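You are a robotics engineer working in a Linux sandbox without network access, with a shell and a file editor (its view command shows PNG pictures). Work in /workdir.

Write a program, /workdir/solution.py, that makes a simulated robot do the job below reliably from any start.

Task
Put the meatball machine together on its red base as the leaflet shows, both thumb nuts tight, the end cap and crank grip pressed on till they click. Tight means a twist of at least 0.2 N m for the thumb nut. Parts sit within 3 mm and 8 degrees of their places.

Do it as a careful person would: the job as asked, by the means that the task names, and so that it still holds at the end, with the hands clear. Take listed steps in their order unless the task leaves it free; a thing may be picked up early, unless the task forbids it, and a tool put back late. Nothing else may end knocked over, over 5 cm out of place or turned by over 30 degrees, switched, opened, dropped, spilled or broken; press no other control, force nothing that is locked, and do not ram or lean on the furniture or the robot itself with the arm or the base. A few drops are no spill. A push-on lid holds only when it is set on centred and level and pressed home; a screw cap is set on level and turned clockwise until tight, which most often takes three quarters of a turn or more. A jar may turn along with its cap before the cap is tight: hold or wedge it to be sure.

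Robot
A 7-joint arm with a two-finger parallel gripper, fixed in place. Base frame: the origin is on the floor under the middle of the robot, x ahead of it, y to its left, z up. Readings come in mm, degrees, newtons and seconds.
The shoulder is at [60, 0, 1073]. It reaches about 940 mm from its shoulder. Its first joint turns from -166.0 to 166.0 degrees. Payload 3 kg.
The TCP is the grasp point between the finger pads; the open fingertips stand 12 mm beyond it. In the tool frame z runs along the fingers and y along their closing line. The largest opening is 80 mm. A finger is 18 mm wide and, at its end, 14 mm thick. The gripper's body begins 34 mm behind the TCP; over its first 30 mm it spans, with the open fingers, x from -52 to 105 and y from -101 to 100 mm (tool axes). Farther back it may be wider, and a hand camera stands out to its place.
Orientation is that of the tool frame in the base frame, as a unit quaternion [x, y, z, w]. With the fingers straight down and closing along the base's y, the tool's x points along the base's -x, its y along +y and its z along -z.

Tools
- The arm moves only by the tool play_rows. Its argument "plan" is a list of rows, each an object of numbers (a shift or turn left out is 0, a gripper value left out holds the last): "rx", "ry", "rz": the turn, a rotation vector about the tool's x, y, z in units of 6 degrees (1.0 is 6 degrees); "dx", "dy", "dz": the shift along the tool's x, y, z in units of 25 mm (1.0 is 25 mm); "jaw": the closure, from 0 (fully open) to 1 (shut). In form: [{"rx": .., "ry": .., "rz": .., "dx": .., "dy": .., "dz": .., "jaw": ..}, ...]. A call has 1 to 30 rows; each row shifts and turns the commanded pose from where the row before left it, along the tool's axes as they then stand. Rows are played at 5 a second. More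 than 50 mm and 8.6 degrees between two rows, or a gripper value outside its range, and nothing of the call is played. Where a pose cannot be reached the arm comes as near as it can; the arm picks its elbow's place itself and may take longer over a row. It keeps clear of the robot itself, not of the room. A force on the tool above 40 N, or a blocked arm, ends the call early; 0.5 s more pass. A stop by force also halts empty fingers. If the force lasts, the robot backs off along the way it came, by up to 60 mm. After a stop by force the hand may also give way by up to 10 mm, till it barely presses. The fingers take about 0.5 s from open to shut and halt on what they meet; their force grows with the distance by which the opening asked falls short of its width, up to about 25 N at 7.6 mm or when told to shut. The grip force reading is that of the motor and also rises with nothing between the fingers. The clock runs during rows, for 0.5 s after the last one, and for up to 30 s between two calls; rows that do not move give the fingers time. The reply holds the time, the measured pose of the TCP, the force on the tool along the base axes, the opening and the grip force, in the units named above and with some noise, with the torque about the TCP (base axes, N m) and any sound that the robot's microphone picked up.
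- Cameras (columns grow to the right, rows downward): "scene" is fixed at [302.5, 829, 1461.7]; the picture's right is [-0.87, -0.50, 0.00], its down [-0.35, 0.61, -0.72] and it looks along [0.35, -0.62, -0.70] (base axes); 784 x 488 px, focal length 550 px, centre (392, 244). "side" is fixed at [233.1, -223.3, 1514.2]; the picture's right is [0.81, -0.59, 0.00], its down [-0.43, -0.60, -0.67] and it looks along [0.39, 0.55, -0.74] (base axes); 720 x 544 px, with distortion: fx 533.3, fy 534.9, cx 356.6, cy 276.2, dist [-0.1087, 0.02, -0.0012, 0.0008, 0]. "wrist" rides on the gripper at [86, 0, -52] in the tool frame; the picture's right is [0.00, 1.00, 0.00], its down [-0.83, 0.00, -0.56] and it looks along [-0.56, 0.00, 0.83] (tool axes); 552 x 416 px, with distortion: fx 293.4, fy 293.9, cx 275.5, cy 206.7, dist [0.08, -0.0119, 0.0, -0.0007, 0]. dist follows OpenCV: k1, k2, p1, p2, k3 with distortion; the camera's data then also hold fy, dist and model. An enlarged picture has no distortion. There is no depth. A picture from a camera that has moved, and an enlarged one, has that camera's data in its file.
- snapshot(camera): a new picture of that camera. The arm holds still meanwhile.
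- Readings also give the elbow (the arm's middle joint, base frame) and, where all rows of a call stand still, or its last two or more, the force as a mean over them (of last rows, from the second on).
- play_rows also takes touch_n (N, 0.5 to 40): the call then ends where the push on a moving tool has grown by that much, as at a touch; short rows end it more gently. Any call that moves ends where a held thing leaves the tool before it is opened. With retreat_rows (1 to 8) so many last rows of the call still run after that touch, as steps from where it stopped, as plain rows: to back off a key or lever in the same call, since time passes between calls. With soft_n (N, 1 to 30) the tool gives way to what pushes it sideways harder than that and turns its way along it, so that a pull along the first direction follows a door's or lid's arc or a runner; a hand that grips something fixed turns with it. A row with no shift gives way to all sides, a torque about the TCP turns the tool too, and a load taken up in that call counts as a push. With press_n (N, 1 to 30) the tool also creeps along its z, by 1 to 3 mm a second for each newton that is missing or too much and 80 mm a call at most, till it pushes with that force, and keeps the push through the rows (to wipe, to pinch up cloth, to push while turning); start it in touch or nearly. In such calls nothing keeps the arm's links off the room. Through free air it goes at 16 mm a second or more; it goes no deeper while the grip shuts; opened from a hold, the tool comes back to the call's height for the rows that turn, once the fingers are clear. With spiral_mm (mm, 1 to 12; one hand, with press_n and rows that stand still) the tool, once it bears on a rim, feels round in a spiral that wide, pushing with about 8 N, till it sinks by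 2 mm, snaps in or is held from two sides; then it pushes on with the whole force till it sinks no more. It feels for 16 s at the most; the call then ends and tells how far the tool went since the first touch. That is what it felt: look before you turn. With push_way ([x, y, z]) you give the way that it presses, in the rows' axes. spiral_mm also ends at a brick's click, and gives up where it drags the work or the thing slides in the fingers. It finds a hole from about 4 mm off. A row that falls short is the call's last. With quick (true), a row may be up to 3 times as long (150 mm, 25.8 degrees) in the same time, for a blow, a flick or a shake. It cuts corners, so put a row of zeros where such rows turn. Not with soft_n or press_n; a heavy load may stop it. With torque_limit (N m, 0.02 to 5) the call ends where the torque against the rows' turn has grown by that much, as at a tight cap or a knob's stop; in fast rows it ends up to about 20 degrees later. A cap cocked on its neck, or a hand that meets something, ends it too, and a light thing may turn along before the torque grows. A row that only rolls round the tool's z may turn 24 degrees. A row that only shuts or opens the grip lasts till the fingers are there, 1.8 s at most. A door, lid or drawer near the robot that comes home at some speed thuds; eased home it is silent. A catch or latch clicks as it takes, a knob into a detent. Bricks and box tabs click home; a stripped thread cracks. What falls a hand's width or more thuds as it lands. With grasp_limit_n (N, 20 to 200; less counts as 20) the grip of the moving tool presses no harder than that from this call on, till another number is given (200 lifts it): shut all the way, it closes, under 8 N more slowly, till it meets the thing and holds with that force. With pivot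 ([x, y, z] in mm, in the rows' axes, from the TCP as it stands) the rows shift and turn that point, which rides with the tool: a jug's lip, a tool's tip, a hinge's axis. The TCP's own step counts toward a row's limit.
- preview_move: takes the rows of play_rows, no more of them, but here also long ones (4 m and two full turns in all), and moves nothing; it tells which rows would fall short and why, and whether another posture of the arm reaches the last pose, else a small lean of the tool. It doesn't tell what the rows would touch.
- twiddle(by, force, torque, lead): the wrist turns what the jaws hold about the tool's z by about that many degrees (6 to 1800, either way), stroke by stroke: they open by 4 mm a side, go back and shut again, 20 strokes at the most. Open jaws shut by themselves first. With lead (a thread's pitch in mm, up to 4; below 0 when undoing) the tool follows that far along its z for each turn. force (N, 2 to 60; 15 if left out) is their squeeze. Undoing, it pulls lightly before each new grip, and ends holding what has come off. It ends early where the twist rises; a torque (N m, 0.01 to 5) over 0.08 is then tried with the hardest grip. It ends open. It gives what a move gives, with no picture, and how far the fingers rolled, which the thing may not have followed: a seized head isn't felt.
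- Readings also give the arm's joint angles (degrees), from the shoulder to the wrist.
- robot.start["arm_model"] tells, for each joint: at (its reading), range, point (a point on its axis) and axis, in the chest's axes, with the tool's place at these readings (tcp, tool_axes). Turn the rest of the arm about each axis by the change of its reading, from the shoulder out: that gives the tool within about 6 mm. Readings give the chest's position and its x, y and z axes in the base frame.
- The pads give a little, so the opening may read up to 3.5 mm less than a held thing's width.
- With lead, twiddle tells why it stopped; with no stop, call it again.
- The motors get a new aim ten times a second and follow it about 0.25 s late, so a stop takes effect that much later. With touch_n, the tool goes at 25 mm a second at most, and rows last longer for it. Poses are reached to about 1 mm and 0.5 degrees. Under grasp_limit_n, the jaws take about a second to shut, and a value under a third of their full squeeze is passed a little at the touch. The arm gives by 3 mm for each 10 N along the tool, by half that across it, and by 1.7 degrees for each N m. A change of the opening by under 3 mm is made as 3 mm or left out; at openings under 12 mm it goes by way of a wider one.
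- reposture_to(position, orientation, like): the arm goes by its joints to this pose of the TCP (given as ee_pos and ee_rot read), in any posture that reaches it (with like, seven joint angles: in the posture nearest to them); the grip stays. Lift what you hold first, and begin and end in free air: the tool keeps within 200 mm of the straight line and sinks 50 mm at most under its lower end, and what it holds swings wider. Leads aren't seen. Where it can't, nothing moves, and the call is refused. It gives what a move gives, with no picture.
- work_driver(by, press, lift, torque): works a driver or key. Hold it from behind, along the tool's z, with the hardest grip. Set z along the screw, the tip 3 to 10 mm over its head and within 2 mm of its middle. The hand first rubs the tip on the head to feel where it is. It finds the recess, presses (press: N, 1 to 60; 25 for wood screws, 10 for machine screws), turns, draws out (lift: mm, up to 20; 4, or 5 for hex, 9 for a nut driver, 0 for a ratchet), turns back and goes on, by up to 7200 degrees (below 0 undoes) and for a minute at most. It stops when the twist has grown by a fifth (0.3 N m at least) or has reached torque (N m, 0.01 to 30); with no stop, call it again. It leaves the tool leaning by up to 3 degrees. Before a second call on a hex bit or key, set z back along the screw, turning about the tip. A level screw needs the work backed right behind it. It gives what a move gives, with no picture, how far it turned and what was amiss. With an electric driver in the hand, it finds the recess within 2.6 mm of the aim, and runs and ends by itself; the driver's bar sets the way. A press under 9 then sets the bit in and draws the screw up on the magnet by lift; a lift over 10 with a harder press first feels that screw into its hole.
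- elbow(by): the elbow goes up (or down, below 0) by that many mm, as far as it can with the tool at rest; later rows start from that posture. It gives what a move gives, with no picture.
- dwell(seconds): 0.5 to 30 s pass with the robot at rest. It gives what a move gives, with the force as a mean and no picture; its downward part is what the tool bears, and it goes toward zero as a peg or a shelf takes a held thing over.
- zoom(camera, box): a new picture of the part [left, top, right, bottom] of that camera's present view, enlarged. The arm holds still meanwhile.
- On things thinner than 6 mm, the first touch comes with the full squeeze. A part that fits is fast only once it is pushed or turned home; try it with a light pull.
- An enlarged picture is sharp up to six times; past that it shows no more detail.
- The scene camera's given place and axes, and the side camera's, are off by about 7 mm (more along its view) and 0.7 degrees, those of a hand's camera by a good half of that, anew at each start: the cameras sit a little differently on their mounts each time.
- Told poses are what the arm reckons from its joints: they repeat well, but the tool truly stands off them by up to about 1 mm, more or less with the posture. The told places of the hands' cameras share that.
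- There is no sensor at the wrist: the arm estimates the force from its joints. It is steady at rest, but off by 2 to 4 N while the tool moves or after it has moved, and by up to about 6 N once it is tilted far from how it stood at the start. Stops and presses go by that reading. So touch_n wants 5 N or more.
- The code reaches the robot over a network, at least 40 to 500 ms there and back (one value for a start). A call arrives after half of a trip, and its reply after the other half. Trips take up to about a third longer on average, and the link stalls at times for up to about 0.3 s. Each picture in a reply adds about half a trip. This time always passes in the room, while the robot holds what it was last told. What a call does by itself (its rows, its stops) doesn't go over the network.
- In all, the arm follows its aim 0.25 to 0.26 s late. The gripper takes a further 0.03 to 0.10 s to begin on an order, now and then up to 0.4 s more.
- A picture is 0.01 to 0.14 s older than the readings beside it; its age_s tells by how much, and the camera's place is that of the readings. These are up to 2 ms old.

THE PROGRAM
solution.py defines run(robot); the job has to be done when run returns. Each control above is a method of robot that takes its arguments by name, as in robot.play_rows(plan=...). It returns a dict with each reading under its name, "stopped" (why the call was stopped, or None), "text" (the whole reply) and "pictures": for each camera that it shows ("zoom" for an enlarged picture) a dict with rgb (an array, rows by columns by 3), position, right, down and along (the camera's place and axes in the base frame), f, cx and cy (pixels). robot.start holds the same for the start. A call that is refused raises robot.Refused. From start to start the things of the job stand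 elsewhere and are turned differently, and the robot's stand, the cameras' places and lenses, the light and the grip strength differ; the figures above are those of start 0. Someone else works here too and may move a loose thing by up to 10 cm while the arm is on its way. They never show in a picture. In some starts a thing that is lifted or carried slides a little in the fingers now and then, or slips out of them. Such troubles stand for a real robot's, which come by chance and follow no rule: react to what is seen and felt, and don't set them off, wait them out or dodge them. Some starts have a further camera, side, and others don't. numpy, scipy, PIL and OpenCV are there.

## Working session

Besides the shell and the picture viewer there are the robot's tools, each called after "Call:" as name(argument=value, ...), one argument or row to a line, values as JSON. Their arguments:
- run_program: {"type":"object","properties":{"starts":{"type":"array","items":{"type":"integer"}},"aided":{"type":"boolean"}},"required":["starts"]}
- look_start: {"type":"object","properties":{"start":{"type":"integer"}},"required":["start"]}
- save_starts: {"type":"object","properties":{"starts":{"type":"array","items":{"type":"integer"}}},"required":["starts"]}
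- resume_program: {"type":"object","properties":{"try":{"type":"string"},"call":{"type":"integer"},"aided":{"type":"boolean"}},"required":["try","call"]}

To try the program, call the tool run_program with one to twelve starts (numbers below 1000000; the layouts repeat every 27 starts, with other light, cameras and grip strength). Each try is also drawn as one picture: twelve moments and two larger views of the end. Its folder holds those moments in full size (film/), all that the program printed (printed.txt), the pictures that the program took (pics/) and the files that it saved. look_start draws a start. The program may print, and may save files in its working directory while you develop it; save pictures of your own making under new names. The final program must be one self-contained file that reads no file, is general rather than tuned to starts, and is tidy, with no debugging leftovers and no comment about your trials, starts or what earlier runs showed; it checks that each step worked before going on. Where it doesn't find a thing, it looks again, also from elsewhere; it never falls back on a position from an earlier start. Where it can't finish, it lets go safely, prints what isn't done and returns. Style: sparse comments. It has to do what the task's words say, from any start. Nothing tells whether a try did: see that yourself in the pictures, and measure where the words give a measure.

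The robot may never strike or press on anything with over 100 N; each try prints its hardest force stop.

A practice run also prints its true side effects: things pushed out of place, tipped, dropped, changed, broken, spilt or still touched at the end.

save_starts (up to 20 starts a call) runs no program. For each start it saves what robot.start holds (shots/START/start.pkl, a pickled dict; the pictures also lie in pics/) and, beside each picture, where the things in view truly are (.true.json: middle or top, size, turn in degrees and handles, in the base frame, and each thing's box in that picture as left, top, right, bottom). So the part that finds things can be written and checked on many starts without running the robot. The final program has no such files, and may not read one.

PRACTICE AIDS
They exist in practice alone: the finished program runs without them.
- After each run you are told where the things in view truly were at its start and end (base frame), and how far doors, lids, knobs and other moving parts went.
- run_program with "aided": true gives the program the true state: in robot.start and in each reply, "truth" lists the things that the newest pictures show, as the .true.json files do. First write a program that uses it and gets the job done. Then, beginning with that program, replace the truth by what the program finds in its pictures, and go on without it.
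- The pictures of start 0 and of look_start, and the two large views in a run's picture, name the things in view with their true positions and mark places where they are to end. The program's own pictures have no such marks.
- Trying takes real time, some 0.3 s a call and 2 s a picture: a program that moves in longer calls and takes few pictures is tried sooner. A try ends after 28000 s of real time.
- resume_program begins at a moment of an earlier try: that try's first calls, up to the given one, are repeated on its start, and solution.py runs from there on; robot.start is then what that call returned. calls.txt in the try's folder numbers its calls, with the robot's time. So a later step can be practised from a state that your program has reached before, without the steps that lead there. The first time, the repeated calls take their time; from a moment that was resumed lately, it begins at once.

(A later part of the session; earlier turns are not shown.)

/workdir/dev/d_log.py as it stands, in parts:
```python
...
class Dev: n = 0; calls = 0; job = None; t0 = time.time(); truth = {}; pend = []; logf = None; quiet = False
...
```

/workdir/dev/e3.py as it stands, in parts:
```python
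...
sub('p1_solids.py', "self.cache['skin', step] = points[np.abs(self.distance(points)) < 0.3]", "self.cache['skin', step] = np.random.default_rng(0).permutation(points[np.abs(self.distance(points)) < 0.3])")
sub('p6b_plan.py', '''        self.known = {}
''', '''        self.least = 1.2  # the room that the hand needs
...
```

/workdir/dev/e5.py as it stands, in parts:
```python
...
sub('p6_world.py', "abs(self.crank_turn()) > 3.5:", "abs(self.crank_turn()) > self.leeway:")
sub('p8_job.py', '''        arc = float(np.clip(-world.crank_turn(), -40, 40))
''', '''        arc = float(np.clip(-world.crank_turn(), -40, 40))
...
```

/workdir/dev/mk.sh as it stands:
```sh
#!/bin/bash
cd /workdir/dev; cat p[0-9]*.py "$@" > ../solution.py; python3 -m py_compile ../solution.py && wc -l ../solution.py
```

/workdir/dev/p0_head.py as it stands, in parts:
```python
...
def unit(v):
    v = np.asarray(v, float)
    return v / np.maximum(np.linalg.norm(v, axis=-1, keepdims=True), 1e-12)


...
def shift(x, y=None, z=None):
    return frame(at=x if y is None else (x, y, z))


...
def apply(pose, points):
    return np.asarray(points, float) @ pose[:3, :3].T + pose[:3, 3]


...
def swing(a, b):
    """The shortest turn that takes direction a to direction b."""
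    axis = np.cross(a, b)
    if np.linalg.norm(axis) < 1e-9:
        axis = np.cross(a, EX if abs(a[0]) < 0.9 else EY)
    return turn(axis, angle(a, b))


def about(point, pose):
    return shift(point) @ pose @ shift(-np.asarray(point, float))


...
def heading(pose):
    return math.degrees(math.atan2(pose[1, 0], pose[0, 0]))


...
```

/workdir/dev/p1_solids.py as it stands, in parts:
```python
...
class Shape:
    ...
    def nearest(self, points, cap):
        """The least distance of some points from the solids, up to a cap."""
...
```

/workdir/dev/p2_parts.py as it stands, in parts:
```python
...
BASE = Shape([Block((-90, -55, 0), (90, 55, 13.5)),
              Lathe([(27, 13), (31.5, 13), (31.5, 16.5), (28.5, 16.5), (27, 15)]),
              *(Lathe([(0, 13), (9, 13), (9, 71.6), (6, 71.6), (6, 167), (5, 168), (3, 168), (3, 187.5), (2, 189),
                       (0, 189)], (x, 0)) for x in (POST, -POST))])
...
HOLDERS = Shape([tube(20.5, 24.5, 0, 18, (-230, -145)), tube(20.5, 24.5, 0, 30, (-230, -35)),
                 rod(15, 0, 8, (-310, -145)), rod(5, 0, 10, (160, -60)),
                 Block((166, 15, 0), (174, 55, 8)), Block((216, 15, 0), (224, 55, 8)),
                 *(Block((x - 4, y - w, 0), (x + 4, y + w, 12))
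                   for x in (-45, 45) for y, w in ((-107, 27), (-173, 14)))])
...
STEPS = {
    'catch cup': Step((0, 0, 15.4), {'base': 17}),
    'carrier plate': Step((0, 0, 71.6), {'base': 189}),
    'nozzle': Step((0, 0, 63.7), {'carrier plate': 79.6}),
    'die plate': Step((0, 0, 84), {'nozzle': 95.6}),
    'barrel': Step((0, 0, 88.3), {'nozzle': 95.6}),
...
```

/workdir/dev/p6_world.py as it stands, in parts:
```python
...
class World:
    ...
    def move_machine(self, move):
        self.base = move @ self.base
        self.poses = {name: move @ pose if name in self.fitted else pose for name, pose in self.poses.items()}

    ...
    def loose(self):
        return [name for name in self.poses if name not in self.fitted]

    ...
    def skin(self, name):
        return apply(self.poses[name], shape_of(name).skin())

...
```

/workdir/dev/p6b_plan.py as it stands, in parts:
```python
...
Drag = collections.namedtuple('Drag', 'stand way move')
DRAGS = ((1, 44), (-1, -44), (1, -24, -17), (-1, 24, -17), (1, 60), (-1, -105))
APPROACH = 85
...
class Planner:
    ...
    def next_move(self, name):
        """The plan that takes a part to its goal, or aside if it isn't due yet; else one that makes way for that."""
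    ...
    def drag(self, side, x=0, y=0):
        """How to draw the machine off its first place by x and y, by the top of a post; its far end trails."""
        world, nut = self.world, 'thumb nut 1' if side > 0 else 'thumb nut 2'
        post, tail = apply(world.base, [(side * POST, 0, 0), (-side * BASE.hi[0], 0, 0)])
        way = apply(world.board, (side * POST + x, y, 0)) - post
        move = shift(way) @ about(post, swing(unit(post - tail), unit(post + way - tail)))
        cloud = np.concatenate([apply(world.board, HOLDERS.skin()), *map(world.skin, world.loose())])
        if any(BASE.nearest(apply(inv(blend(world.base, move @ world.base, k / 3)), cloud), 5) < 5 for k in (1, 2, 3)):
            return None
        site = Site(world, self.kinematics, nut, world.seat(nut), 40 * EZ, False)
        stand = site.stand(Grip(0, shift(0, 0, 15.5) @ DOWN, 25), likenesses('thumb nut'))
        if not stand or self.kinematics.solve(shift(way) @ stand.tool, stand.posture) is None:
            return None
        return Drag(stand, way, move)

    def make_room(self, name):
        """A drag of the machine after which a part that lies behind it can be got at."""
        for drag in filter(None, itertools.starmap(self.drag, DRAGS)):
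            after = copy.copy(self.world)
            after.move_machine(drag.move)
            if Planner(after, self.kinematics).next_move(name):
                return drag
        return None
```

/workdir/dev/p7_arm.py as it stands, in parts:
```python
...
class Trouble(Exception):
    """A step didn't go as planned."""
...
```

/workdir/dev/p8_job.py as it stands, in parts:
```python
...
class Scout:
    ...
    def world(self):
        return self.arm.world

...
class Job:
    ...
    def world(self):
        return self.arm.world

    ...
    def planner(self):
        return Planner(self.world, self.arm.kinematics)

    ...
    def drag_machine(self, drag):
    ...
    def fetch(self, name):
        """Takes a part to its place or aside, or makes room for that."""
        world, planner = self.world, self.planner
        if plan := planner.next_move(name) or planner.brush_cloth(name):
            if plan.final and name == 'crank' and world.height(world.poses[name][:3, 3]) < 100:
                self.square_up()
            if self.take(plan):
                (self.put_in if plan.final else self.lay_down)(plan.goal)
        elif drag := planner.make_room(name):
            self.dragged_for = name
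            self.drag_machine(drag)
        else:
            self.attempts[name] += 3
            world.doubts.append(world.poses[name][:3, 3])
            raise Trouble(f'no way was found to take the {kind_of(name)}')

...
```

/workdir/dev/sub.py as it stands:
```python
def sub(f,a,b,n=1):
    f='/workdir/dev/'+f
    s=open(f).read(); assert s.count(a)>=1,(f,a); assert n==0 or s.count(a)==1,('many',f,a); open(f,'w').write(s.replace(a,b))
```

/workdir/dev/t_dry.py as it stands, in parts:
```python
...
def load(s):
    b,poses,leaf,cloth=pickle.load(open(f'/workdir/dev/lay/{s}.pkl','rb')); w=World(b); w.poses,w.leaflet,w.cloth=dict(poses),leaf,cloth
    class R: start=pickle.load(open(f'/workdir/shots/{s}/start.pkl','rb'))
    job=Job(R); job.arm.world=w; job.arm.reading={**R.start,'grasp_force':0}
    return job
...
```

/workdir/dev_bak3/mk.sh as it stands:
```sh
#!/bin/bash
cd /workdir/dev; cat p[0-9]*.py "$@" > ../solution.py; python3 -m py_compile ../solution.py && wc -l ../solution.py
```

```bash
cd /workdir/runs/036_start23; grep -n "TAKE\|TROUBLE\|DRAG\|CRASH\|EASED\|ADVANCE\|LOOK NEAR" log.txt | cut -c1-200 | head -70; echo; grep -n -A22 "  DRAG \[" log.txt | cut -c1-230 | head -70
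```

```text
39:[72 62s/163] ADVANCE catch cup grip force 0.0
40:[72 62s/168]   TAKE feed spindle aside cost 8.4 w 39.2 open 53 tau 120 (-35.0 84.3 44.3 | -10.2 -73.9 yaw 138) q [  59.   63.    2.   47.    9.   85. -157.]
68:[92 129s/247] ADVANCE catch cup grip force 0.1
69:[92 129s/294]   DRAG [-29.   5.   0.]
81:[102 180s/350]   DRAGGED [-23.   -8.6  -0.5]
82:[102 180s/350] ADVANCE catch cup grip force 0.0
83:[102 180s/350] LOOK NEAR [0. 0. 0.] missing []
95:[123 191s/420]   DRAG [-22.9  15.1   0.2]
107:[133 237s/473]   DRAGGED [-2.  -5.2 -0. ]
108:[133 237s/473] ADVANCE catch cup grip force 0.0
109:[133 237s/473] LOOK NEAR [0. 0. 0.] missing []
121:[154 249s/557]   DRAG [-19.8  15.9   0.5]
133:[164 296s/604]   DRAGGED [-7.5 -6.5  0.6]
134:[164 296s/604] ADVANCE catch cup grip force 0.2
135:[164 296s/604] LOOK NEAR [0. 0. 0.] missing []
147:[185 308s/669]   DRAG [-17.   16.7  -0.2]
159:[195 355s/715]   DRAGGED [-6.  -7.6  0.3]
160:[195 355s/715] ADVANCE catch cup grip force 0.0
161:[195 355s/715] LOOK NEAR [0. 0. 0.] missing []
173:[216 367s/776]   DRAG [-17.1  16.8   0. ]
185:[226 413s/825]   DRAGGED [-4.9 -6.7  0.4]
186:[226 413s/825] ADVANCE catch cup grip force 0.1
187:[226 413s/825] LOOK NEAR [-0.  0.  0.] missing []
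199:[247 423s/850]   TAKE catch cup final cost 0.7 w 55.5 open 70 tau 0 (-119.5 -131.3 1.1 | 0.6 0.1 yaw 52) q [ 78.  27.   0. 115.   0.  38.  62.]
239:[272 474s/920] ADVANCE carrier plate grip force 0.0
240:[272 474s/921]   TAKE carrier plate final cost 2.4 w 8.5 open 16 tau 0 (8.7 -97.9 11.2 | 0.5 0.1 yaw -174) q [ 67.  19.   0. 129.   0.  32. -68.]
277:[294 514s/997] ADVANCE nozzle grip force 0.0
278:[294 514s/999]   TAKE nozzle final cost 2.1 w 56.0 open 70 tau 10 (-331.5 -59.0 2.2 | 0.2 -0.0 yaw -69) q [ 85.  54.   1.  69.   3.  48. -21.]
315:[316 556s/1065] ADVANCE die plate grip force 0.0
316:[316 556s/1070]   TAKE die plate final cost 4.8 w 16.0 open 30 tau 0 (-320.7 -161.2 6.0 | -12.5 3.1 yaw -116) q [ 95.  68.  -1.  39.  -4.  86. -37.]
354:[339 600s/1142] ADVANCE barrel grip force 0.1
355:[339 600s/1143]   TAKE barrel final cost 0.7 w 47.8 open 62 tau 0 (-181.1 -39.6 2.0 | -0.2 0.1 yaw 50) q [ 78.  44.  -0.  84.  -0.  52. -40.]
399:[365 642s/1211] ADVANCE feed spindle grip force 0.0
400:[365 642s/1213]   TAKE feed spindle final cost 7.3 w 12.0 open 26 tau 80 (308.8 111.4 26.9 | -3.9 -77.2 yaw 146) q [ 23.  27.  12. 129.   5.   3.  -7.]
439:[389 685s/1292] ADVANCE hopper grip force 0.1
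440:[389 685s/1294]   TAKE hopper final cost 4.3 w 4.0 open 18 tau 40 (-200.6 70.3 1.2 | 0.6 0.2 yaw 51) q [ 91.  68.  -9.  47. -31.  77. -67.]
478:[412 721s/1356] ADVANCE bridge bar grip force 0.1
479:[412 721s/1360]   TAKE bridge bar final cost 2.5 w 28.0 open 42 tau 30 (16.5 -163.7 11.1 | 0.5 -0.8 yaw 6) q [ 84.  25.  -4. 119. -27.  57. -35.]
519:[437 759s/1433] ADVANCE bearing bush grip force 0.2
520:[437 759s/1548]   TROUBLE in advance no way was found to take the bearing bush
523:[438 790s/1574] ADVANCE bearing bush grip force 0.1
524:[438 790s/1574] LOOK NEAR [  2.8 152.8   0.5] missing []
536:[459 802s/1596]   TAKE crank aside cost 4.2 w 21.6 open 36 tau 10 (154.4 145.8 -1.9 | -1.8 -0.5 yaw -70) q [49. 65. -1. 46. -3. 78. -9.]
564:[479 838s/1653] ADVANCE bearing bush grip force 0.0
565:[479 838s/1728]   TROUBLE in advance no way was found to take the bearing bush
569:[481 870s/1755] ADVANCE bearing bush grip force 0.0
570:[481 870s/1755] LOOK NEAR [  4.5 153.2   1.2] missing []
582:[502 882s/1849]   TROUBLE in advance no way was found to take the bearing bush
585:[503 913s/1873] ADVANCE bearing bush grip force 0.1
586:[503 913s/1873] LOOK NEAR [  4.7 153.2   1.2] missing []
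597:[523 923s/1966]   TROUBLE in advance no way was found to take the bearing bush

69:[92 129s/294]   DRAG [-29.   5.   0.]
70-[93 160s/321]     play_rows 1 {} (314.2 30.4 81.4 | -3.5 -18.9 yaw 79) F [-1.2  2.4  0.9] Tz 0.16 w 39.0  
71-[94 167s/327]     reposture_to 0 {} (66.4 -0.0 361.3 | -0.1 -0.1 yaw -165) F [-0.7  1.4  0.1] Tz 0.05 w 39.0  {'dq': np.float64(0.9), 'q': array([58., 17., -1., 90.,  0., 73., 87.])}
72-[95 168s/329]     reposture_to 0 {} (65.6 0.2 231.9 | -0.1 -0.1 yaw -165) F [-0.4  0.7  0.9] Tz 0.06 w 39.0  {'dq': np.float64(0.3), 'q': array([ 57.,  22.,  -0., 102.,   0.,  56.,  87.])}
73-[96 168s/329]     picture v019 f 402
74-[96 168s/329]   sight True 0.53/1356 moved [ 0.9 -0.8 -0.5] total [ 0.9 -0.8 -0.5] -0.0
75-[97 170s/330]     play_rows 1 {'touch_n': 8} (66.1 0.6 231.0 | -0.1 -0.1 yaw -165) F [-0.5  1.8 -0.9] Tz -0.08 w 39.0  
76-[98 173s/333]     play_rows 14 {'touch_n': 8} (65.9 0.5 190.4 | -0.1 -0.1 yaw -165) F [0.3 0.9 0.1] Tz -0.07 w 39.0  
77-[99 174s/336]     play_rows 1 {} (66.1 0.1 190.3 | -0.1 -0.1 yaw -165) F [-1.5  0.   0. ] Tz -0.09 w 5.2  
78-[100 177s/347]     play_rows 12 {'touch_n': 20} (41.8 -16.1 190.8 | -0.0 -0.2 yaw -165) F [-0.9  1.2 -0.4] Tz -0.02 w 0.0 stopped in row 12: the held thing left the tool 
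79-[101 178s/347]     play_rows 1 {} (66.1 0.2 190.8 | 0.0 -0.2 yaw -158) F [-0.6  1.1 -0.6] Tz -0.02 w 39.0  
80-[102 180s/350]     play_rows 9 {'touch_n': 15} (66.4 0.3 231.3 | -0.0 -0.1 yaw -158) F [-1.5  2.6 -0.8] Tz 0.06 w 39.0  
81-[102 180s/350]   DRAGGED [-23.   -8.6  -0.5]
82-[102 180s/350] ADVANCE catch cup grip force 0.0
83-[102 180s/350] LOOK NEAR [0. 0. 0.] missing []
84-[103 182s/352]     reposture_to 0 {} (-84.6 -14.9 383.6 | 1.5 -8.1 yaw -142) F [-0.1  1.9  0.5] Tz 0.15 w 39.0  {'dq': np.float64(2.5), 'q': array([69., 35.,  3., 58.,  2., 95., 86.])}
85-[104 184s/353]     reposture_to 0 {} (-84.1 -14.8 324.6 | 1.4 -8.1 yaw -142) F [-2.   1.2  0.2] Tz 0.06 w 39.0  {'dq': np.float64(2.7), 'q': array([68., 33.,  3., 69.,  2., 85., 85.])}
86-[108 184s/355]     picture v020 f 814
87-[109 186s/357]     reposture_to 0 {} (38.6 -103.9 326.5 | -11.3 1.6 yaw -105) F [-1.9  1.  -0.3] Tz -0.11 w 39.0  {'dq': np.float64(3.1), 'q': array([ 61.,  -2.,   3., 122.,  12.,  54.,  35.])}
88-[113 186s/359]     picture v021 f 830
89-[114 189s/361]     reposture_to 0 {} (153.3 34.1 296.0 | -32.1 -20.9 yaw -103) F [-2.   3.8  1.2] Tz 0.48 w 39.0  {'dq': np.float64(0.3), 'q': array([38., 30.,  4., 81., 32., 90., 18.])}
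90-[118 189s/364]     picture v022 f 728
91-[119 191s/366]     reposture_to 0 {} (43.2 52.2 294.3 | -21.0 -18.2 yaw -149) F [-1.3  2.2  0. ] Tz 0.12 w 39.0  {'dq': np.float64(0.4), 'q': array([50., 37.,  4., 70., 23., 87., 70.])}
--
95:[123 191s/420]   DRAG [-22.9  15.1   0.2]
96-[124 222s/445]     play_rows 1 {} (20.3 45.8 293.9 | -22.2 -16.8 yaw -153) F [0.  4.4 0.7] Tz 0.24 w 39.0  
97-[125 225s/448]     reposture_to 0 {} (66.1 0.7 291.1 | -0.0 0.0 yaw -75) F [-1.   4.   0.5] Tz 0.01 w 39.0  {'dq': np.float64(3.3), 'q': array([ 54.,  17.,   3., 101.,  -1.,  63.,   2.])}
98-[126 226s/449]     reposture_to 0 {} (65.9 0.1 231.7 | -0.0 0.0 yaw -75) F [-1.5  2.6  1.1] Tz 0.02 w 39.0  {'dq': np.float64(3.5), 'q': array([ 54.,  20.,   4., 105.,  -2.,  55.,   2.])}
99-[127 226s/450]     picture v024 f 384
100-[127 226s/450]   sight True 0.57/2376 moved [-0.4 -0.1  0.1] total [ 2.7 -6.6 -0.1] -4.2
101-[128 227s/451]     play_rows 1 {'touch_n': 8} (66.2 -0.2 231.4 | -0.0 0.0 yaw -75) F [-1.6  2.4  0.6] Tz 0.02 w 39.0  
102-[129 230s/454]     play_rows 14 {'touch_n': 8} (66.4 0.3 190.9 | -0.0 0.0 yaw -75) F [-0.1  0.5  0.7] Tz 0.22 w 39.0  
103-[130 231s/457]     play_rows 1 {} (66.4 0.0 190.6 | -0.0 0.0 yaw -75) F [-1.   2.1  1.1] Tz 0.16 w 5.2  
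104-[131 234s/467]     play_rows 12 {'touch_n': 20} (61.5 -2.7 193.9 | 1.3 -0.0 yaw -76) F [ 2.4 -5.9 -3.8] Tz 0.18 w 5.5 stopped in row 10: TOUCH 
105-[132 235s/470]     play_rows 1 {} (66.2 0.1 193.7 | 1.1 0.3 yaw -73) F [-1.   1.6 -0.9] Tz -0.01 w 39.5  
106-[133 237s/473]     play_rows 8 {'touch_n': 15} (62.4 0.7 234.0 | 0.7 0.4 yaw -73) F [-1.1  2.9  0. ] Tz -0.07 w 39.5  
107-[133 237s/473]   DRAGGED [-2.  -5.2 -0. ]
108-[133 237s/473] ADVANCE catch cup grip force 0.0
109-[133 237s/473] LOOK NEAR [0. 0. 0.] missing []
110-[134 238s/474]     reposture_to 0 {} (62.8 1.0 294.1 | 0.6 0.5 yaw -73) F [ 0.1  2.3 -2.2] Tz 0.02 w 39.5  {'dq': np.float64(0.4), 'q': array([ 56.,  17.,   2., 100.,  -2.,  63.,   4.])}
111-[135 241s/475]     reposture_to 0 {} (-169.2 -64.2 281.2 | 45.1 15.6 yaw 19) F [-3.1  0.8  0.6] Tz 0.24 w 39.5  {'dq': np.float64(1.4), 'q': array([ 93.,  50.,  -6.,  54., -38., 102., -59.])}
112-[139 241s/478]     picture v025 f 890
113-[140 244s/480]     reposture_to 0 {} (-27.3 -128.0 318.6 | 19.6 12.6 yaw -35) F [-3.6  0.5 -2.3] Tz -0.06 w 39.5  {'dq': np.float64(1.4), 'q': array([ 80.,   5.,  -2., 114., -25.,  67.,  -5.])}
114-[144 244s/483]     picture v026 f 804
115-[145 247s/485]     reposture_to 0 {} (90.0 16.7 322.2 | -1.6 -12.2 yaw -32) F [-1.1  1.1  0.4] Tz 0.05 w 39.5  {'dq': np.float64(1.0), 'q': array([ 54.,  24.,  -0.,  83.,   5.,  84., -42.])}
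116-[149 247s/487]     picture v027 f 804
117-[150 249s/489]     reposture_to 0 {} (-56.8 11.1 296.5 | 25.8 1.5 yaw 15) F [-2.4  0.5  1.9] Tz -0.08 w 39.5  {'dq': np.float64(2.2), 'q': array([ 74.,  39.,  -1.,  64., -21.,  91., -66.])}
--
121:[154 249s/557]   DRAG [-19.8  15.9   0.5]
122-[155 280s/581]     play_rows 1 {} (-59.9 16.3 297.0 | 25.9 0.5 yaw 13) F [-1.8  1.2  2.1] Tz -0.03 w 39.5  
123-[156 283s/584]     reposture_to 0 {} (65.8 -0.2 291.5 | -0.2 -0.0 yaw -75) F [-1.   1.8 -1. ] Tz 0.04 w 39.5  {'dq': np.float64(0.2), 'q': array([ 57.,  16.,   0., 101.,   0.,  62.,   2.])}
124-[157 284s/584]     reposture_to 0 {} (65.9 -0.7 231.0 | -0.1 -0.1 yaw -75) F [-3.2  2.7 -0.1] Tz -0.06 w 39.5  {'dq': np.float64(0.5), 'q': array([ 57.,  20.,   0., 105.,  -0.,  55.,   2.])}
125-[158 284s/585]     picture v029 f 384
126-[158 284s/585]   sight True 0.54/2358 moved [0.6 0.9 1. ] total [ 2.2 -7.5  0.4] -5.0
127-[159 285s/586]     play_rows 1 {'touch_n': 8} (65.3 -0.7 231.6 | -0.2 -0.0 yaw -75) F [-1.1  2.4 -0.4] Tz -0.04 w 39.5  
128-[160 288s/588]     play_rows 14 {'touch_n': 8} (65.3 -0.1 190.2 | -0.1 -0.1 yaw -75) F [-0.8  2.1 -0.3] Tz 0.07 w 39.5  
129-[161 289s/591]     play_rows 1 {} (66.5 0.0 191.0 | -0.1 -0.1 yaw -75) F [ 0.6 -0.2  2.2] Tz 0.11 w 5.2  
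130-[162 292s/599]     play_rows 11 {'touch_n': 20} (56.7 -2.4 197.0 | 1.4 0.2 yaw -75) F [ 1.2 -4.  -6.6] Tz -0.17 w 5.5 stopped in row 11: TOUCH 
131-[163 294s/603]     play_rows 1 {} (67.8 0.1 196.5 | 0.7 0.1 yaw -73) F [-0.4  0.6  0.8] Tz 0.05 w 39.5  
132-[164 296s/604]     play_rows 7 {'touch_n': 15} (65.6 1.9 233.6 | 0.2 0.3 yaw -73) F [-1.8  1.3  1.2] Tz 0.04 w 39.5  
133-[164 296s/604]   DRAGGED [-7.5 -6.5  0.6]
134-[164 296s/604] ADVANCE catch cup grip force 0.2
135-[164 296s/604] LOOK NEAR [0. 0. 0.] missing []
136-[165 298s/606]     reposture_to 0 {} (66.0 1.5 294.1 | 0.2 0.3 yaw -73) F [-1.6  1.  -0.6] Tz -0.11 w 39.5  {'dq': np.float64(0.4), 'q': array([ 57.,  17.,   2., 100.,  -1.,  63.,   5.])}
137-[166 300s/608]     reposture_to 0 {} (-168.1 -63.8 280.8 | 45.3 15.6 yaw 19) F [-4.2  1.4 -2.5] Tz 0.26 w 39.5  {'dq': np.float64(2.5), 'q': array([ 93.,  52.,  -5.,  52., -38., 104., -59.])}
138-[170 300s/609]     picture v030 f 884
139-[171 303s/612]     reposture_to 0 {} (-25.8 -128.1 318.7 | 19.3 12.6 yaw -35) F [-3.6  2.4  0. ] Tz -0.11 w 39.5  {'dq': np.float64(0.5), 'q': array([ 80.,   5.,  -1., 114., -25.,  67.,  -5.])}
140-[175 303s/613]     picture v031 f 803
141-[176 306s/616]     reposture_to 0 {} (91.2 15.9 320.2 | -2.0 -12.2 yaw -33) F [-1.4  0.9  2. ] Tz 0.03 w 39.5  {'dq': np.float64(0.3), 'q': array([ 54.,  24.,   0.,  83.,   5.,  84., -41.])}
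142-[180 306s/617]     picture v032 f 804
```

```bash
cd /workdir/dev; export OMP_NUM_THREADS=1 OPENBLAS_NUM_THREADS=1; python3 - <<'EOF'
from sub import sub
sub('p6b_plan.py',"DRAGS = ((1, 44), (-1, -44), (1, -24, -17), (-1, 24, -17), (1, 60), (-1, -105))",
"""# Series of drags that may make room behind the machine: by which post, and where to.
DRAGS = ([(1, 44)], [(-1, -44)], [(1, 16, -17), (-1, -24, -17)], [(-1, -16, -17), (1, 24, -17)], [(1, 60)],
         [(-1, -105)])""")
sub('p6b_plan.py',"""        move = shift(way) @ about(post, swing(unit(post - tail), unit(post + way - tail)))
""","""        if way @ unit(post - tail) < 3 + 0.4 * np.linalg.norm(way):  # pushed, it would tip and jam
            return None
        move = shift(way) @ about(post, swing(unit(post - tail), unit(post + way - tail)))
""")
sub('p6b_plan.py','''        """A drag of the machine after which a part that lies behind it can be got at."""
        for drag in filter(None, itertools.starmap(self.drag, DRAGS)):
            after = copy.copy(self.world)
            after.move_machine(drag.move)
            if Planner(after, self.kinematics).next_move(name):
                return drag
        return None''','''        """A series of drags after which a part that lies behind the machine can be got at."""
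        for series in DRAGS:
            after = Planner(copy.copy(self.world), self.kinematics)
            for drag in filter(None, itertools.starmap(after.drag, series)):
                after.world.move_machine(drag.move)
            if after.world.base is not self.world.base and after.next_move(name):
                return series
        return None''')
sub('p8_job.py',"""        elif drag := planner.make_room(name):
            self.dragged_for = name
            self.drag_machine(drag)
""","""        elif series := planner.make_room(name):
            self.dragged_for = name
            for drag in filter(None, itertools.starmap(planner.drag, series)):
                self.drag_machine(drag)
""")
EOF
./mk.sh; cat > t_b23.py <<'EOF'
from t_dry import *
job=load(23); w=job.world; K=job.arm.kinematics
w.poses['feed spindle']=Planner(w,K).next_move('feed spindle').goal
for series in [[(1,16,-17),(-1,-24,-17)],[(1,16,-15),(-1,-28,-17)],[(1,16,-15),(-1,-30,-15)],[(1,16,-17),(-1,-30,-12)],[(-1,-16,-17),(1,24,-17)]]:
    Q=Planner(copy.copy(w),K); out=[]
    for aim in series:
        d=Q.drag(*aim)
        if d:
            Q.world.move_machine(d.move); T=inv(w.board)@Q.world.base
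            cloud = np.concatenate([apply(w.board, HOLDERS.skin()), *map(w.skin, w.loose())])
            out.append((T[:2,3].round(),round(heading(T),1),round(BASE.nearest(apply(inv(Q.world.base),cloud),20),1)))
        else: out.append(None)
    pl=Q.next_move('bearing bush'); print(series,out,pl and (pl.name,round(pl.cost,1)),flush=True)
EOF
timeout 300 python3 t_b23.py; sed -n 1,12p /workdir/runs/036_start23/calls.txt; sed -n 90,96p /workdir/runs/036_start23/calls.txt | cut -c1-150; ls /workdir/runs/036_start23/state00*
```

```text
2425 ../solution.py
[(1, 16, -17), (-1, -24, -17)] [(array([ 16., -11.]), -5.6, np.float64(7.8)), (array([-24., -18.]), -0.7, np.float64(6.0))] ('bearing bush', np.float64(5.7))
[(1, 16, -15), (-1, -28, -17)] [(array([16., -9.]), -5.0, np.float64(9.8)), (array([-28., -17.]), -0.0, np.float64(7.9))] ('bearing bush', np.float64(5.7))
[(1, 16, -15), (-1, -30, -15)] [(array([16., -9.]), -5.0, np.float64(9.8)), (array([-30., -16.]), -0.6, np.float64(8.3))] ('bearing bush', np.float64(5.8))
[(1, 16, -17), (-1, -30, -12)] [(array([ 16., -11.]), -5.6, np.float64(7.8)), (array([-30., -14.]), -2.1, np.float64(7.3))] ('bearing bush', np.float64(5.8))
[(-1, -16, -17), (1, 24, -17)] [(array([-16., -11.]), 5.6, np.float64(7.9)), (array([ 24., -18.]), 0.7, np.float64(6.1))] None
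1 2.9 s reposture_to
2 3.0 s zoom
3 3.0 s zoom
4 3.1 s zoom
5 3.2 s zoom
6 9.3 s reposture_to
7 9.4 s zoom
8 9.5 s zoom
9 9.6 s zoom
10 9.7 s zoom
11 12.2 s reposture_to
12 12.4 s zoom
90 126.0 s play_rows
91 129.2 s play_rows
92 129.2 s zoom
93 160.2 s play_rows
94 167.4 s reposture_to
95 168.5 s reposture_to
96 168.6 s zoom
/workdir/runs/036_start23/state0072.pkl
/workdir/runs/036_start23/state0092.pkl
```

```bash
cd /workdir/dev; python3 - <<'EOF'
from sub import sub
sub('p6b_plan.py',"[(1, 16, -17), (-1, -24, -17)], [(-1, -16, -17), (1, 24, -17)]","[(1, 16, -15), (-1, -28, -17)], [(-1, -16, -15), (1, 28, -17)]")
EOF
cat > d_stop.py <<'EOF'
_tk = Job.take
def tk(self, p):
    if p.name == 'catch cup' or Dev.calls > 230:
        self.attempts.update({n: 99 for n in STEPS}); raise Trouble('dev stop')
    return _tk(self, p)
Job.take = tk
EOF
./mk.sh d_log.py d_stop.py
```

```text
2564 ../solution.py
```

Call:
resume_program(
  try="036_start23",
  call=92,
  aided=true,
)

```text
start 23: the program ran to its end; ended at 283 s after 114 calls; force stops 0; side effects: none; picture: runs/037_start23/film.png
truly, at the start (base frame, mm): catch cup middle [181.0, 594.0, 767.0], turned 133.0 degrees; carrier plate middle [289.0, 515.0, 766.0], turned -45.0 degrees; nozzle middle [105.0, 805.0, 766.0], turned 123.0 degrees; die plate middle [31.0, 735.0, 764.0], turned -79.0 degrees; barrel middle [214.0, 699.0, 776.0], turned 70.0 degrees; feed spindle middle [352.0, 642.0, 781.0], turned 95.0 degrees; hopper middle [289.0, 783.0, 765.0], turned 161.0 degrees; bridge bar middle [242.0, 468.0, 766.0], turned -45.0 degrees; bearing bush middle [488.0, 685.0, 752.0], turned -39.0 degrees; crank middle [552.0, 528.0, 767.0], turned -122.0 degrees; thumb nut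 middle [352.0, 406.0, 757.0], turned 67.0 degrees; thumb nut middle [496.0, 577.0, 757.0], turned -122.0 degrees; end cap middle [453.0, 264.0, 758.0], turned -54.0 degrees; crank grip middle [488.0, 331.0, 761.0], turned 100.0 degrees; machine base middle [364.0, 590.0, 844.0], turned -45.0 degrees; blue work board middle [339.0, 566.0, 760.0], turned -45.0 degrees
truly, at the end (base frame, mm): catch cup middle [181.0, 594.0, 767.0], turned 133.0 degrees; carrier plate middle [288.0, 515.0, 766.0], turned -45.0 degrees; nozzle middle [105.0, 805.0, 766.0], turned 123.0 degrees; die plate middle [31.0, 735.0, 764.0], turned -79.0 degrees; barrel middle [214.0, 699.0, 776.0], turned 71.0 degrees; feed spindle middle [591.0, 378.0, 765.0], turned 96.0 degrees; hopper middle [288.0, 784.0, 765.0], turned 161.0 degrees; bridge bar middle [242.0, 468.0, 766.0], turned -45.0 degrees; bearing bush middle [488.0, 685.0, 752.0], turned -39.0 degrees; crank middle [552.0, 528.0, 767.0], turned -122.0 degrees; thumb nut middle [352.0, 406.0, 757.0], turned 67.0 degrees; thumb nut middle [496.0, 577.0, 757.0], turned -121.0 degrees; end cap middle [453.0, 265.0, 758.0], turned -54.0 degrees; crank grip middle [488.0, 331.0, 761.0], turned 100.0 degrees; machine leaflet middle [620.0, 755.0, 873.0], turned -53.0 degrees; machine base middle [364.0, 627.0, 844.0], turned -21.0 degrees
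catch cup: no way was found to take the bearing bush
catch cup: dev stop
Stopped: the catch cup couldn't be fitted.
Not fitted: catch cup, carrier plate, nozzle, die plate, barrel, feed spindle, hopper, bridge bar, bearing bush, thumb nut 1, thumb nut 2, crank, end cap, crank grip.
fitted 0 robot 284 s, real 410 s
```

```bash
cd /workdir/runs/037_start23; cut -c1-230 log.txt | head -50; sed -n 1,265p /workdir/dev/p7_arm.py | grep -n -A32 "def line"
```

```text
[92 130s/140] RESUMED /workdir/runs/036_start23/state0092.pkl
[92 130s/140] ADVANCE catch cup grip force 0.1
[92 130s/189]   DRAG [  0.7 -21.9   0. ]
[93 161s/214]     play_rows 1 {} (313.8 30.1 82.1 | -3.7 -18.6 yaw 79) F [0.2 2.2 0.9] Tz 0.09 w 38.8  
[94 169s/222]     reposture_to 0 {} (66.0 -0.1 361.3 | -0.1 -0.0 yaw -165) F [-1.2  1.  -0.3] Tz 0.1 w 38.8  {'dq': np.float64(1.8), 'q': array([59., 16., -2., 90.,  1., 73., 87.])}
[95 170s/223]     reposture_to 0 {} (65.8 -0.3 231.6 | -0.1 -0.1 yaw -165) F [-1.2  2.4 -0.7] Tz 0.08 w 38.8  {'dq': np.float64(1.0), 'q': array([ 58.,  22.,  -1., 102.,   0.,  56.,  87.])}
[96 170s/223]     picture v001 f 403
[96 170s/223]   sight True 0.56/1365 moved [ 0.8 -1.  -1.1] total [ 0.8 -1.  -1.1] -0.0
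[97 171s/224]     play_rows 1 {'touch_n': 8} (65.5 -0.2 231.5 | -0.1 -0.0 yaw -165) F [-0.2  0.6  0.2] Tz -0.18 w 38.8  
[98 174s/227]     play_rows 14 {'touch_n': 8} (66.1 -0.3 190.5 | -0.1 -0.1 yaw -165) F [-0.5  1.5  0.2] Tz 0.09 w 38.8  
[99 175s/230]     play_rows 1 {} (66.1 -0.1 190.7 | -0.1 -0.0 yaw -165) F [0.4 1.7 0.1] Tz 0.09 w 5.2  
[100 178s/237]     play_rows 10 {'touch_n': 20} (79.8 -13.2 191.3 | -0.1 0.2 yaw -165) F [-0.1  9.6 -0.3] Tz -0.1 w 5.5  
[101 180s/240]     play_rows 1 {} (66.4 0.8 191.3 | -0.2 0.1 yaw -160) F [-0.1  1.9 -1.1] Tz -0.11 w 39.5  
[102 182s/241]     play_rows 9 {'touch_n': 15} (66.7 0.2 232.7 | -0.2 0.1 yaw -160) F [-1.2  0.8 -2. ] Tz 0.12 w 39.5  
[102 182s/241]   DRAGGED [14.6 -8.4 -1.1]
[102 182s/242]   DRAG [-40.5  20.2   1.1]
[103 183s/242]     play_rows 1 {} (66.7 0.2 232.4 | -0.2 0.1 yaw -160) F [-1.1  0.7 -1.9] Tz 0.12 w 39.5  
[104 184s/243]     reposture_to 0 {} (-66.5 -0.3 291.8 | 0.2 -0.2 yaw -150) F [-0.7  4.  -0.1] Tz -0.05 w 39.5  {'dq': np.float64(1.3), 'q': array([66., 25.,  1., 88., -1., 67., 87.])}
[105 185s/244]     reposture_to 0 {} (-65.8 -0.2 231.7 | 0.1 -0.1 yaw -150) F [-1.4  1.1 -0.7] Tz 0.11 w 39.5  {'dq': np.float64(1.5), 'q': array([66., 28.,  2., 93., -1., 59., 88.])}
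[106 185s/244]     picture v002 f 358
[106 185s/244]   sight True 0.21/1905 0.53/2211 moved [-0.1  6.   0.8] total [15.  -2.3 -0.3] -9.9
[107 186s/245]     play_rows 3 {'touch_n': 8} (-66.3 -0.1 231.3 | 0.2 -0.2 yaw -150) F [-2.4  0.1  0.4] Tz -0.05 w 39.5  
[108 190s/248]     play_rows 14 {'touch_n': 8} (-65.9 0.0 191.2 | 0.2 -0.2 yaw -150) F [-2.8  2.7  0.2] Tz 0.12 w 39.5  
[109 191s/250]     play_rows 1 {} (-65.8 0.0 191.3 | 0.1 -0.1 yaw -150) F [-1.6  2.9 -0.5] Tz 0.02 w 5.5  
[110 195s/263]     play_rows 18 {'touch_n': 20} (-101.7 -18.3 192.1 | 0.2 0.1 yaw -150) F [ 7.2 -1.1 -4.3] Tz -0.07 w 5.5  
[111 196s/266]     play_rows 1 {} (-65.8 0.1 191.1 | 0.6 0.2 yaw -156) F [-1.9  1.8 -2.5] Tz -0.05 w 39.5  
[112 198s/268]     play_rows 8 {'touch_n': 15} (-65.9 0.5 229.9 | 0.6 0.2 yaw -156) F [-1.   1.3 -2.2] Tz 0.11 w 39.5  
[112 198s/268]   DRAGGED [-23.8  -8.2   0.4]
[112 198s/268] ADVANCE catch cup grip force 0.1
[112 198s/268] LOOK NEAR [-0.  0.  0.] missing []
[113 200s/270]     reposture_to 0 {} (-86.2 -11.0 322.4 | 1.6 -8.3 yaw -144) F [-2.   2.2 -0.3] Tz 0.11 w 39.5  {'dq': np.float64(1.0), 'q': array([70., 34.,  2., 69.,  2., 86., 84.])}
[117 200s/272]     picture v003 f 816
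[118 203s/275]     reposture_to 0 {} (31.7 -105.8 326.4 | -11.0 1.9 yaw -108) F [-0.8  3.5  1. ] Tz 0.09 w 39.5  {'dq': np.float64(1.7), 'q': array([ 62.,  -2.,   2., 122.,  12.,  55.,  35.])}
[122 203s/277]     picture v004 f 830
[123 206s/279]     reposture_to 0 {} (153.6 26.3 295.8 | -33.1 -19.5 yaw -106) F [0.3 3.4 1.5] Tz 0.27 w 39.5  {'dq': np.float64(0.2), 'q': array([38., 31.,  4., 81., 32., 90., 18.])}
[127 206s/282]     picture v005 f 729
[128 208s/284]     reposture_to 0 {} (44.1 49.5 293.7 | -21.8 -16.9 yaw -152) F [0.9 3.8 3. ] Tz 0.22 w 39.5  {'dq': np.float64(0.9), 'q': array([49., 36.,  5., 70., 23., 86., 70.])}
[132 208s/287]     picture v006 f 710
[132 208s/287]   sight False 0.18/8076 0.19/8037 moved [-0.  0.  0.] total [-23.8  -8.2   0.4] -4.6
[133 211s/289]     reposture_to 0 {} (-201.5 -194.0 376.7 | -8.6 0.8 yaw -98) F [ 0.3  1.7 -0.8] Tz 0.1 w 39.5  {'dq': np.float64(3.0), 'q': array([ 85.,   8.,   3., 101.,   5.,  63.,  54.])}
[137 211s/291]     picture v007 f 607
[138 217s/296]     reposture_to 0 {} (-262.3 -56.2 371.8 | 2.6 19.9 yaw 102) F [-1.3  1.  -0.9] Tz -0.08 w 39.5  {'dq': np.float64(4.8), 'q': array([  87.,   34.,    2.,   65.,  -18.,   70., -138.])}
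[142 217s/298]     picture v008 f 708
[143 220s/301]     reposture_to 0 {} (-15.8 -20.0 389.6 | 17.2 14.2 yaw 52) F [-2.9  0.1 -2.5] Tz 0.0 w 39.5  {'dq': np.float64(2.3), 'q': array([  72.,   15.,    0.,   91.,  -23.,   72., -102.])}
[147 220s/303]     picture v009 f 576
[148 222s/305]     reposture_to 0 {} (255.4 45.3 372.6 | 20.6 -6.4 yaw 3) F [-2.4  2.4  0.7] Tz 0.07 w 39.5  {'dq': np.float64(1.1), 'q': array([ 49.,  23.,  -1.,  79., -19.,  88., -81.])}
[152 222s/308]     picture v010 f 569
[153 225s/311]     reposture_to 0 {} (250.4 -167.8 372.1 | 20.0 8.6 yaw -47) F [-2.5  1.8  1. ] Tz -0.08 w 39.5  {'dq': np.float64(1.3), 'q': array([ 49., -24.,   2., 138., -23.,  62., -24.])}
[157 225s/313]     picture v011 f 570
[158 228s/316]     reposture_to 0 {} (24.9 -191.7 382.9 | 6.4 5.1 yaw -72) F [-0.1  2.5 -1. ] Tz -0.06 w 39.5  {'dq': np.float64(0.9), 'q': array([ 75., -14.,  -0., 125.,  -9.,  68.,  20.])}
75:    def line(self, *goals, step=40, degrees=8, **options):
76-        rows = []
77-        for goal in goals:
78-            n = max(1, math.ceil(max(np.array(gap(self.aim, goal)) / (step, degrees))))
79-            poses = [blend(self.aim, goal, i / n) for i in range(n + 1)]
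80-            for a, b in zip(poses, poses[1:]):
81-                move = inv(a) @ b
82-                values = (*move[:3, 3] / 25, *np.degrees(rotvec(move)) / 6)
83-                rows.append(dict(zip(('dx', 'dy', 'dz', 'rx', 'ry', 'rz'), map(float, values))))
84-            self.aim = goal
85-        return self.play(rows, **options)
86-
87-    def roll(self, degrees, step=24, **options):
88-        """Turns the tool about its own axis, clockwise as seen from behind."""
89-        count = max(1, math.ceil(abs(degrees) / step))
90-        self.aim = self.aim @ turn(EZ, degrees)
91-        return self.play([{'rz': float(degrees) / count / 6}] * count, **options)
92-
93-    def creep(self, goal, speed=25, touch=8, clear=False):
94-        """A straight move that ends at a touch. Returns whether it did; with clear, a touch is a Trouble."""
95-        distance, twist = gap(self.aim, goal)
96-        stopped = (distance > 0.3 or twist > 0.2) and self.line(goal, step=speed / 5, degrees=speed / 10, touch_n=touch)
97-        if stopped and clear:
98-            raise Trouble(f'the move was stopped: {stopped}')
99-        return bool(stopped)
100-
101-    def back_out(self, touch=15):
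102-        point, way = self.exit
103-        self.creep(shift(way * max(0, way @ (point - self.pose[:3, 3]))) @ self.pose, touch=touch, clear=True)
104-
105-    def jaws(self, opening):
106-        self.play([{'jaw': float(np.clip(1 - opening / 80, 0, 1))}])
107-
```

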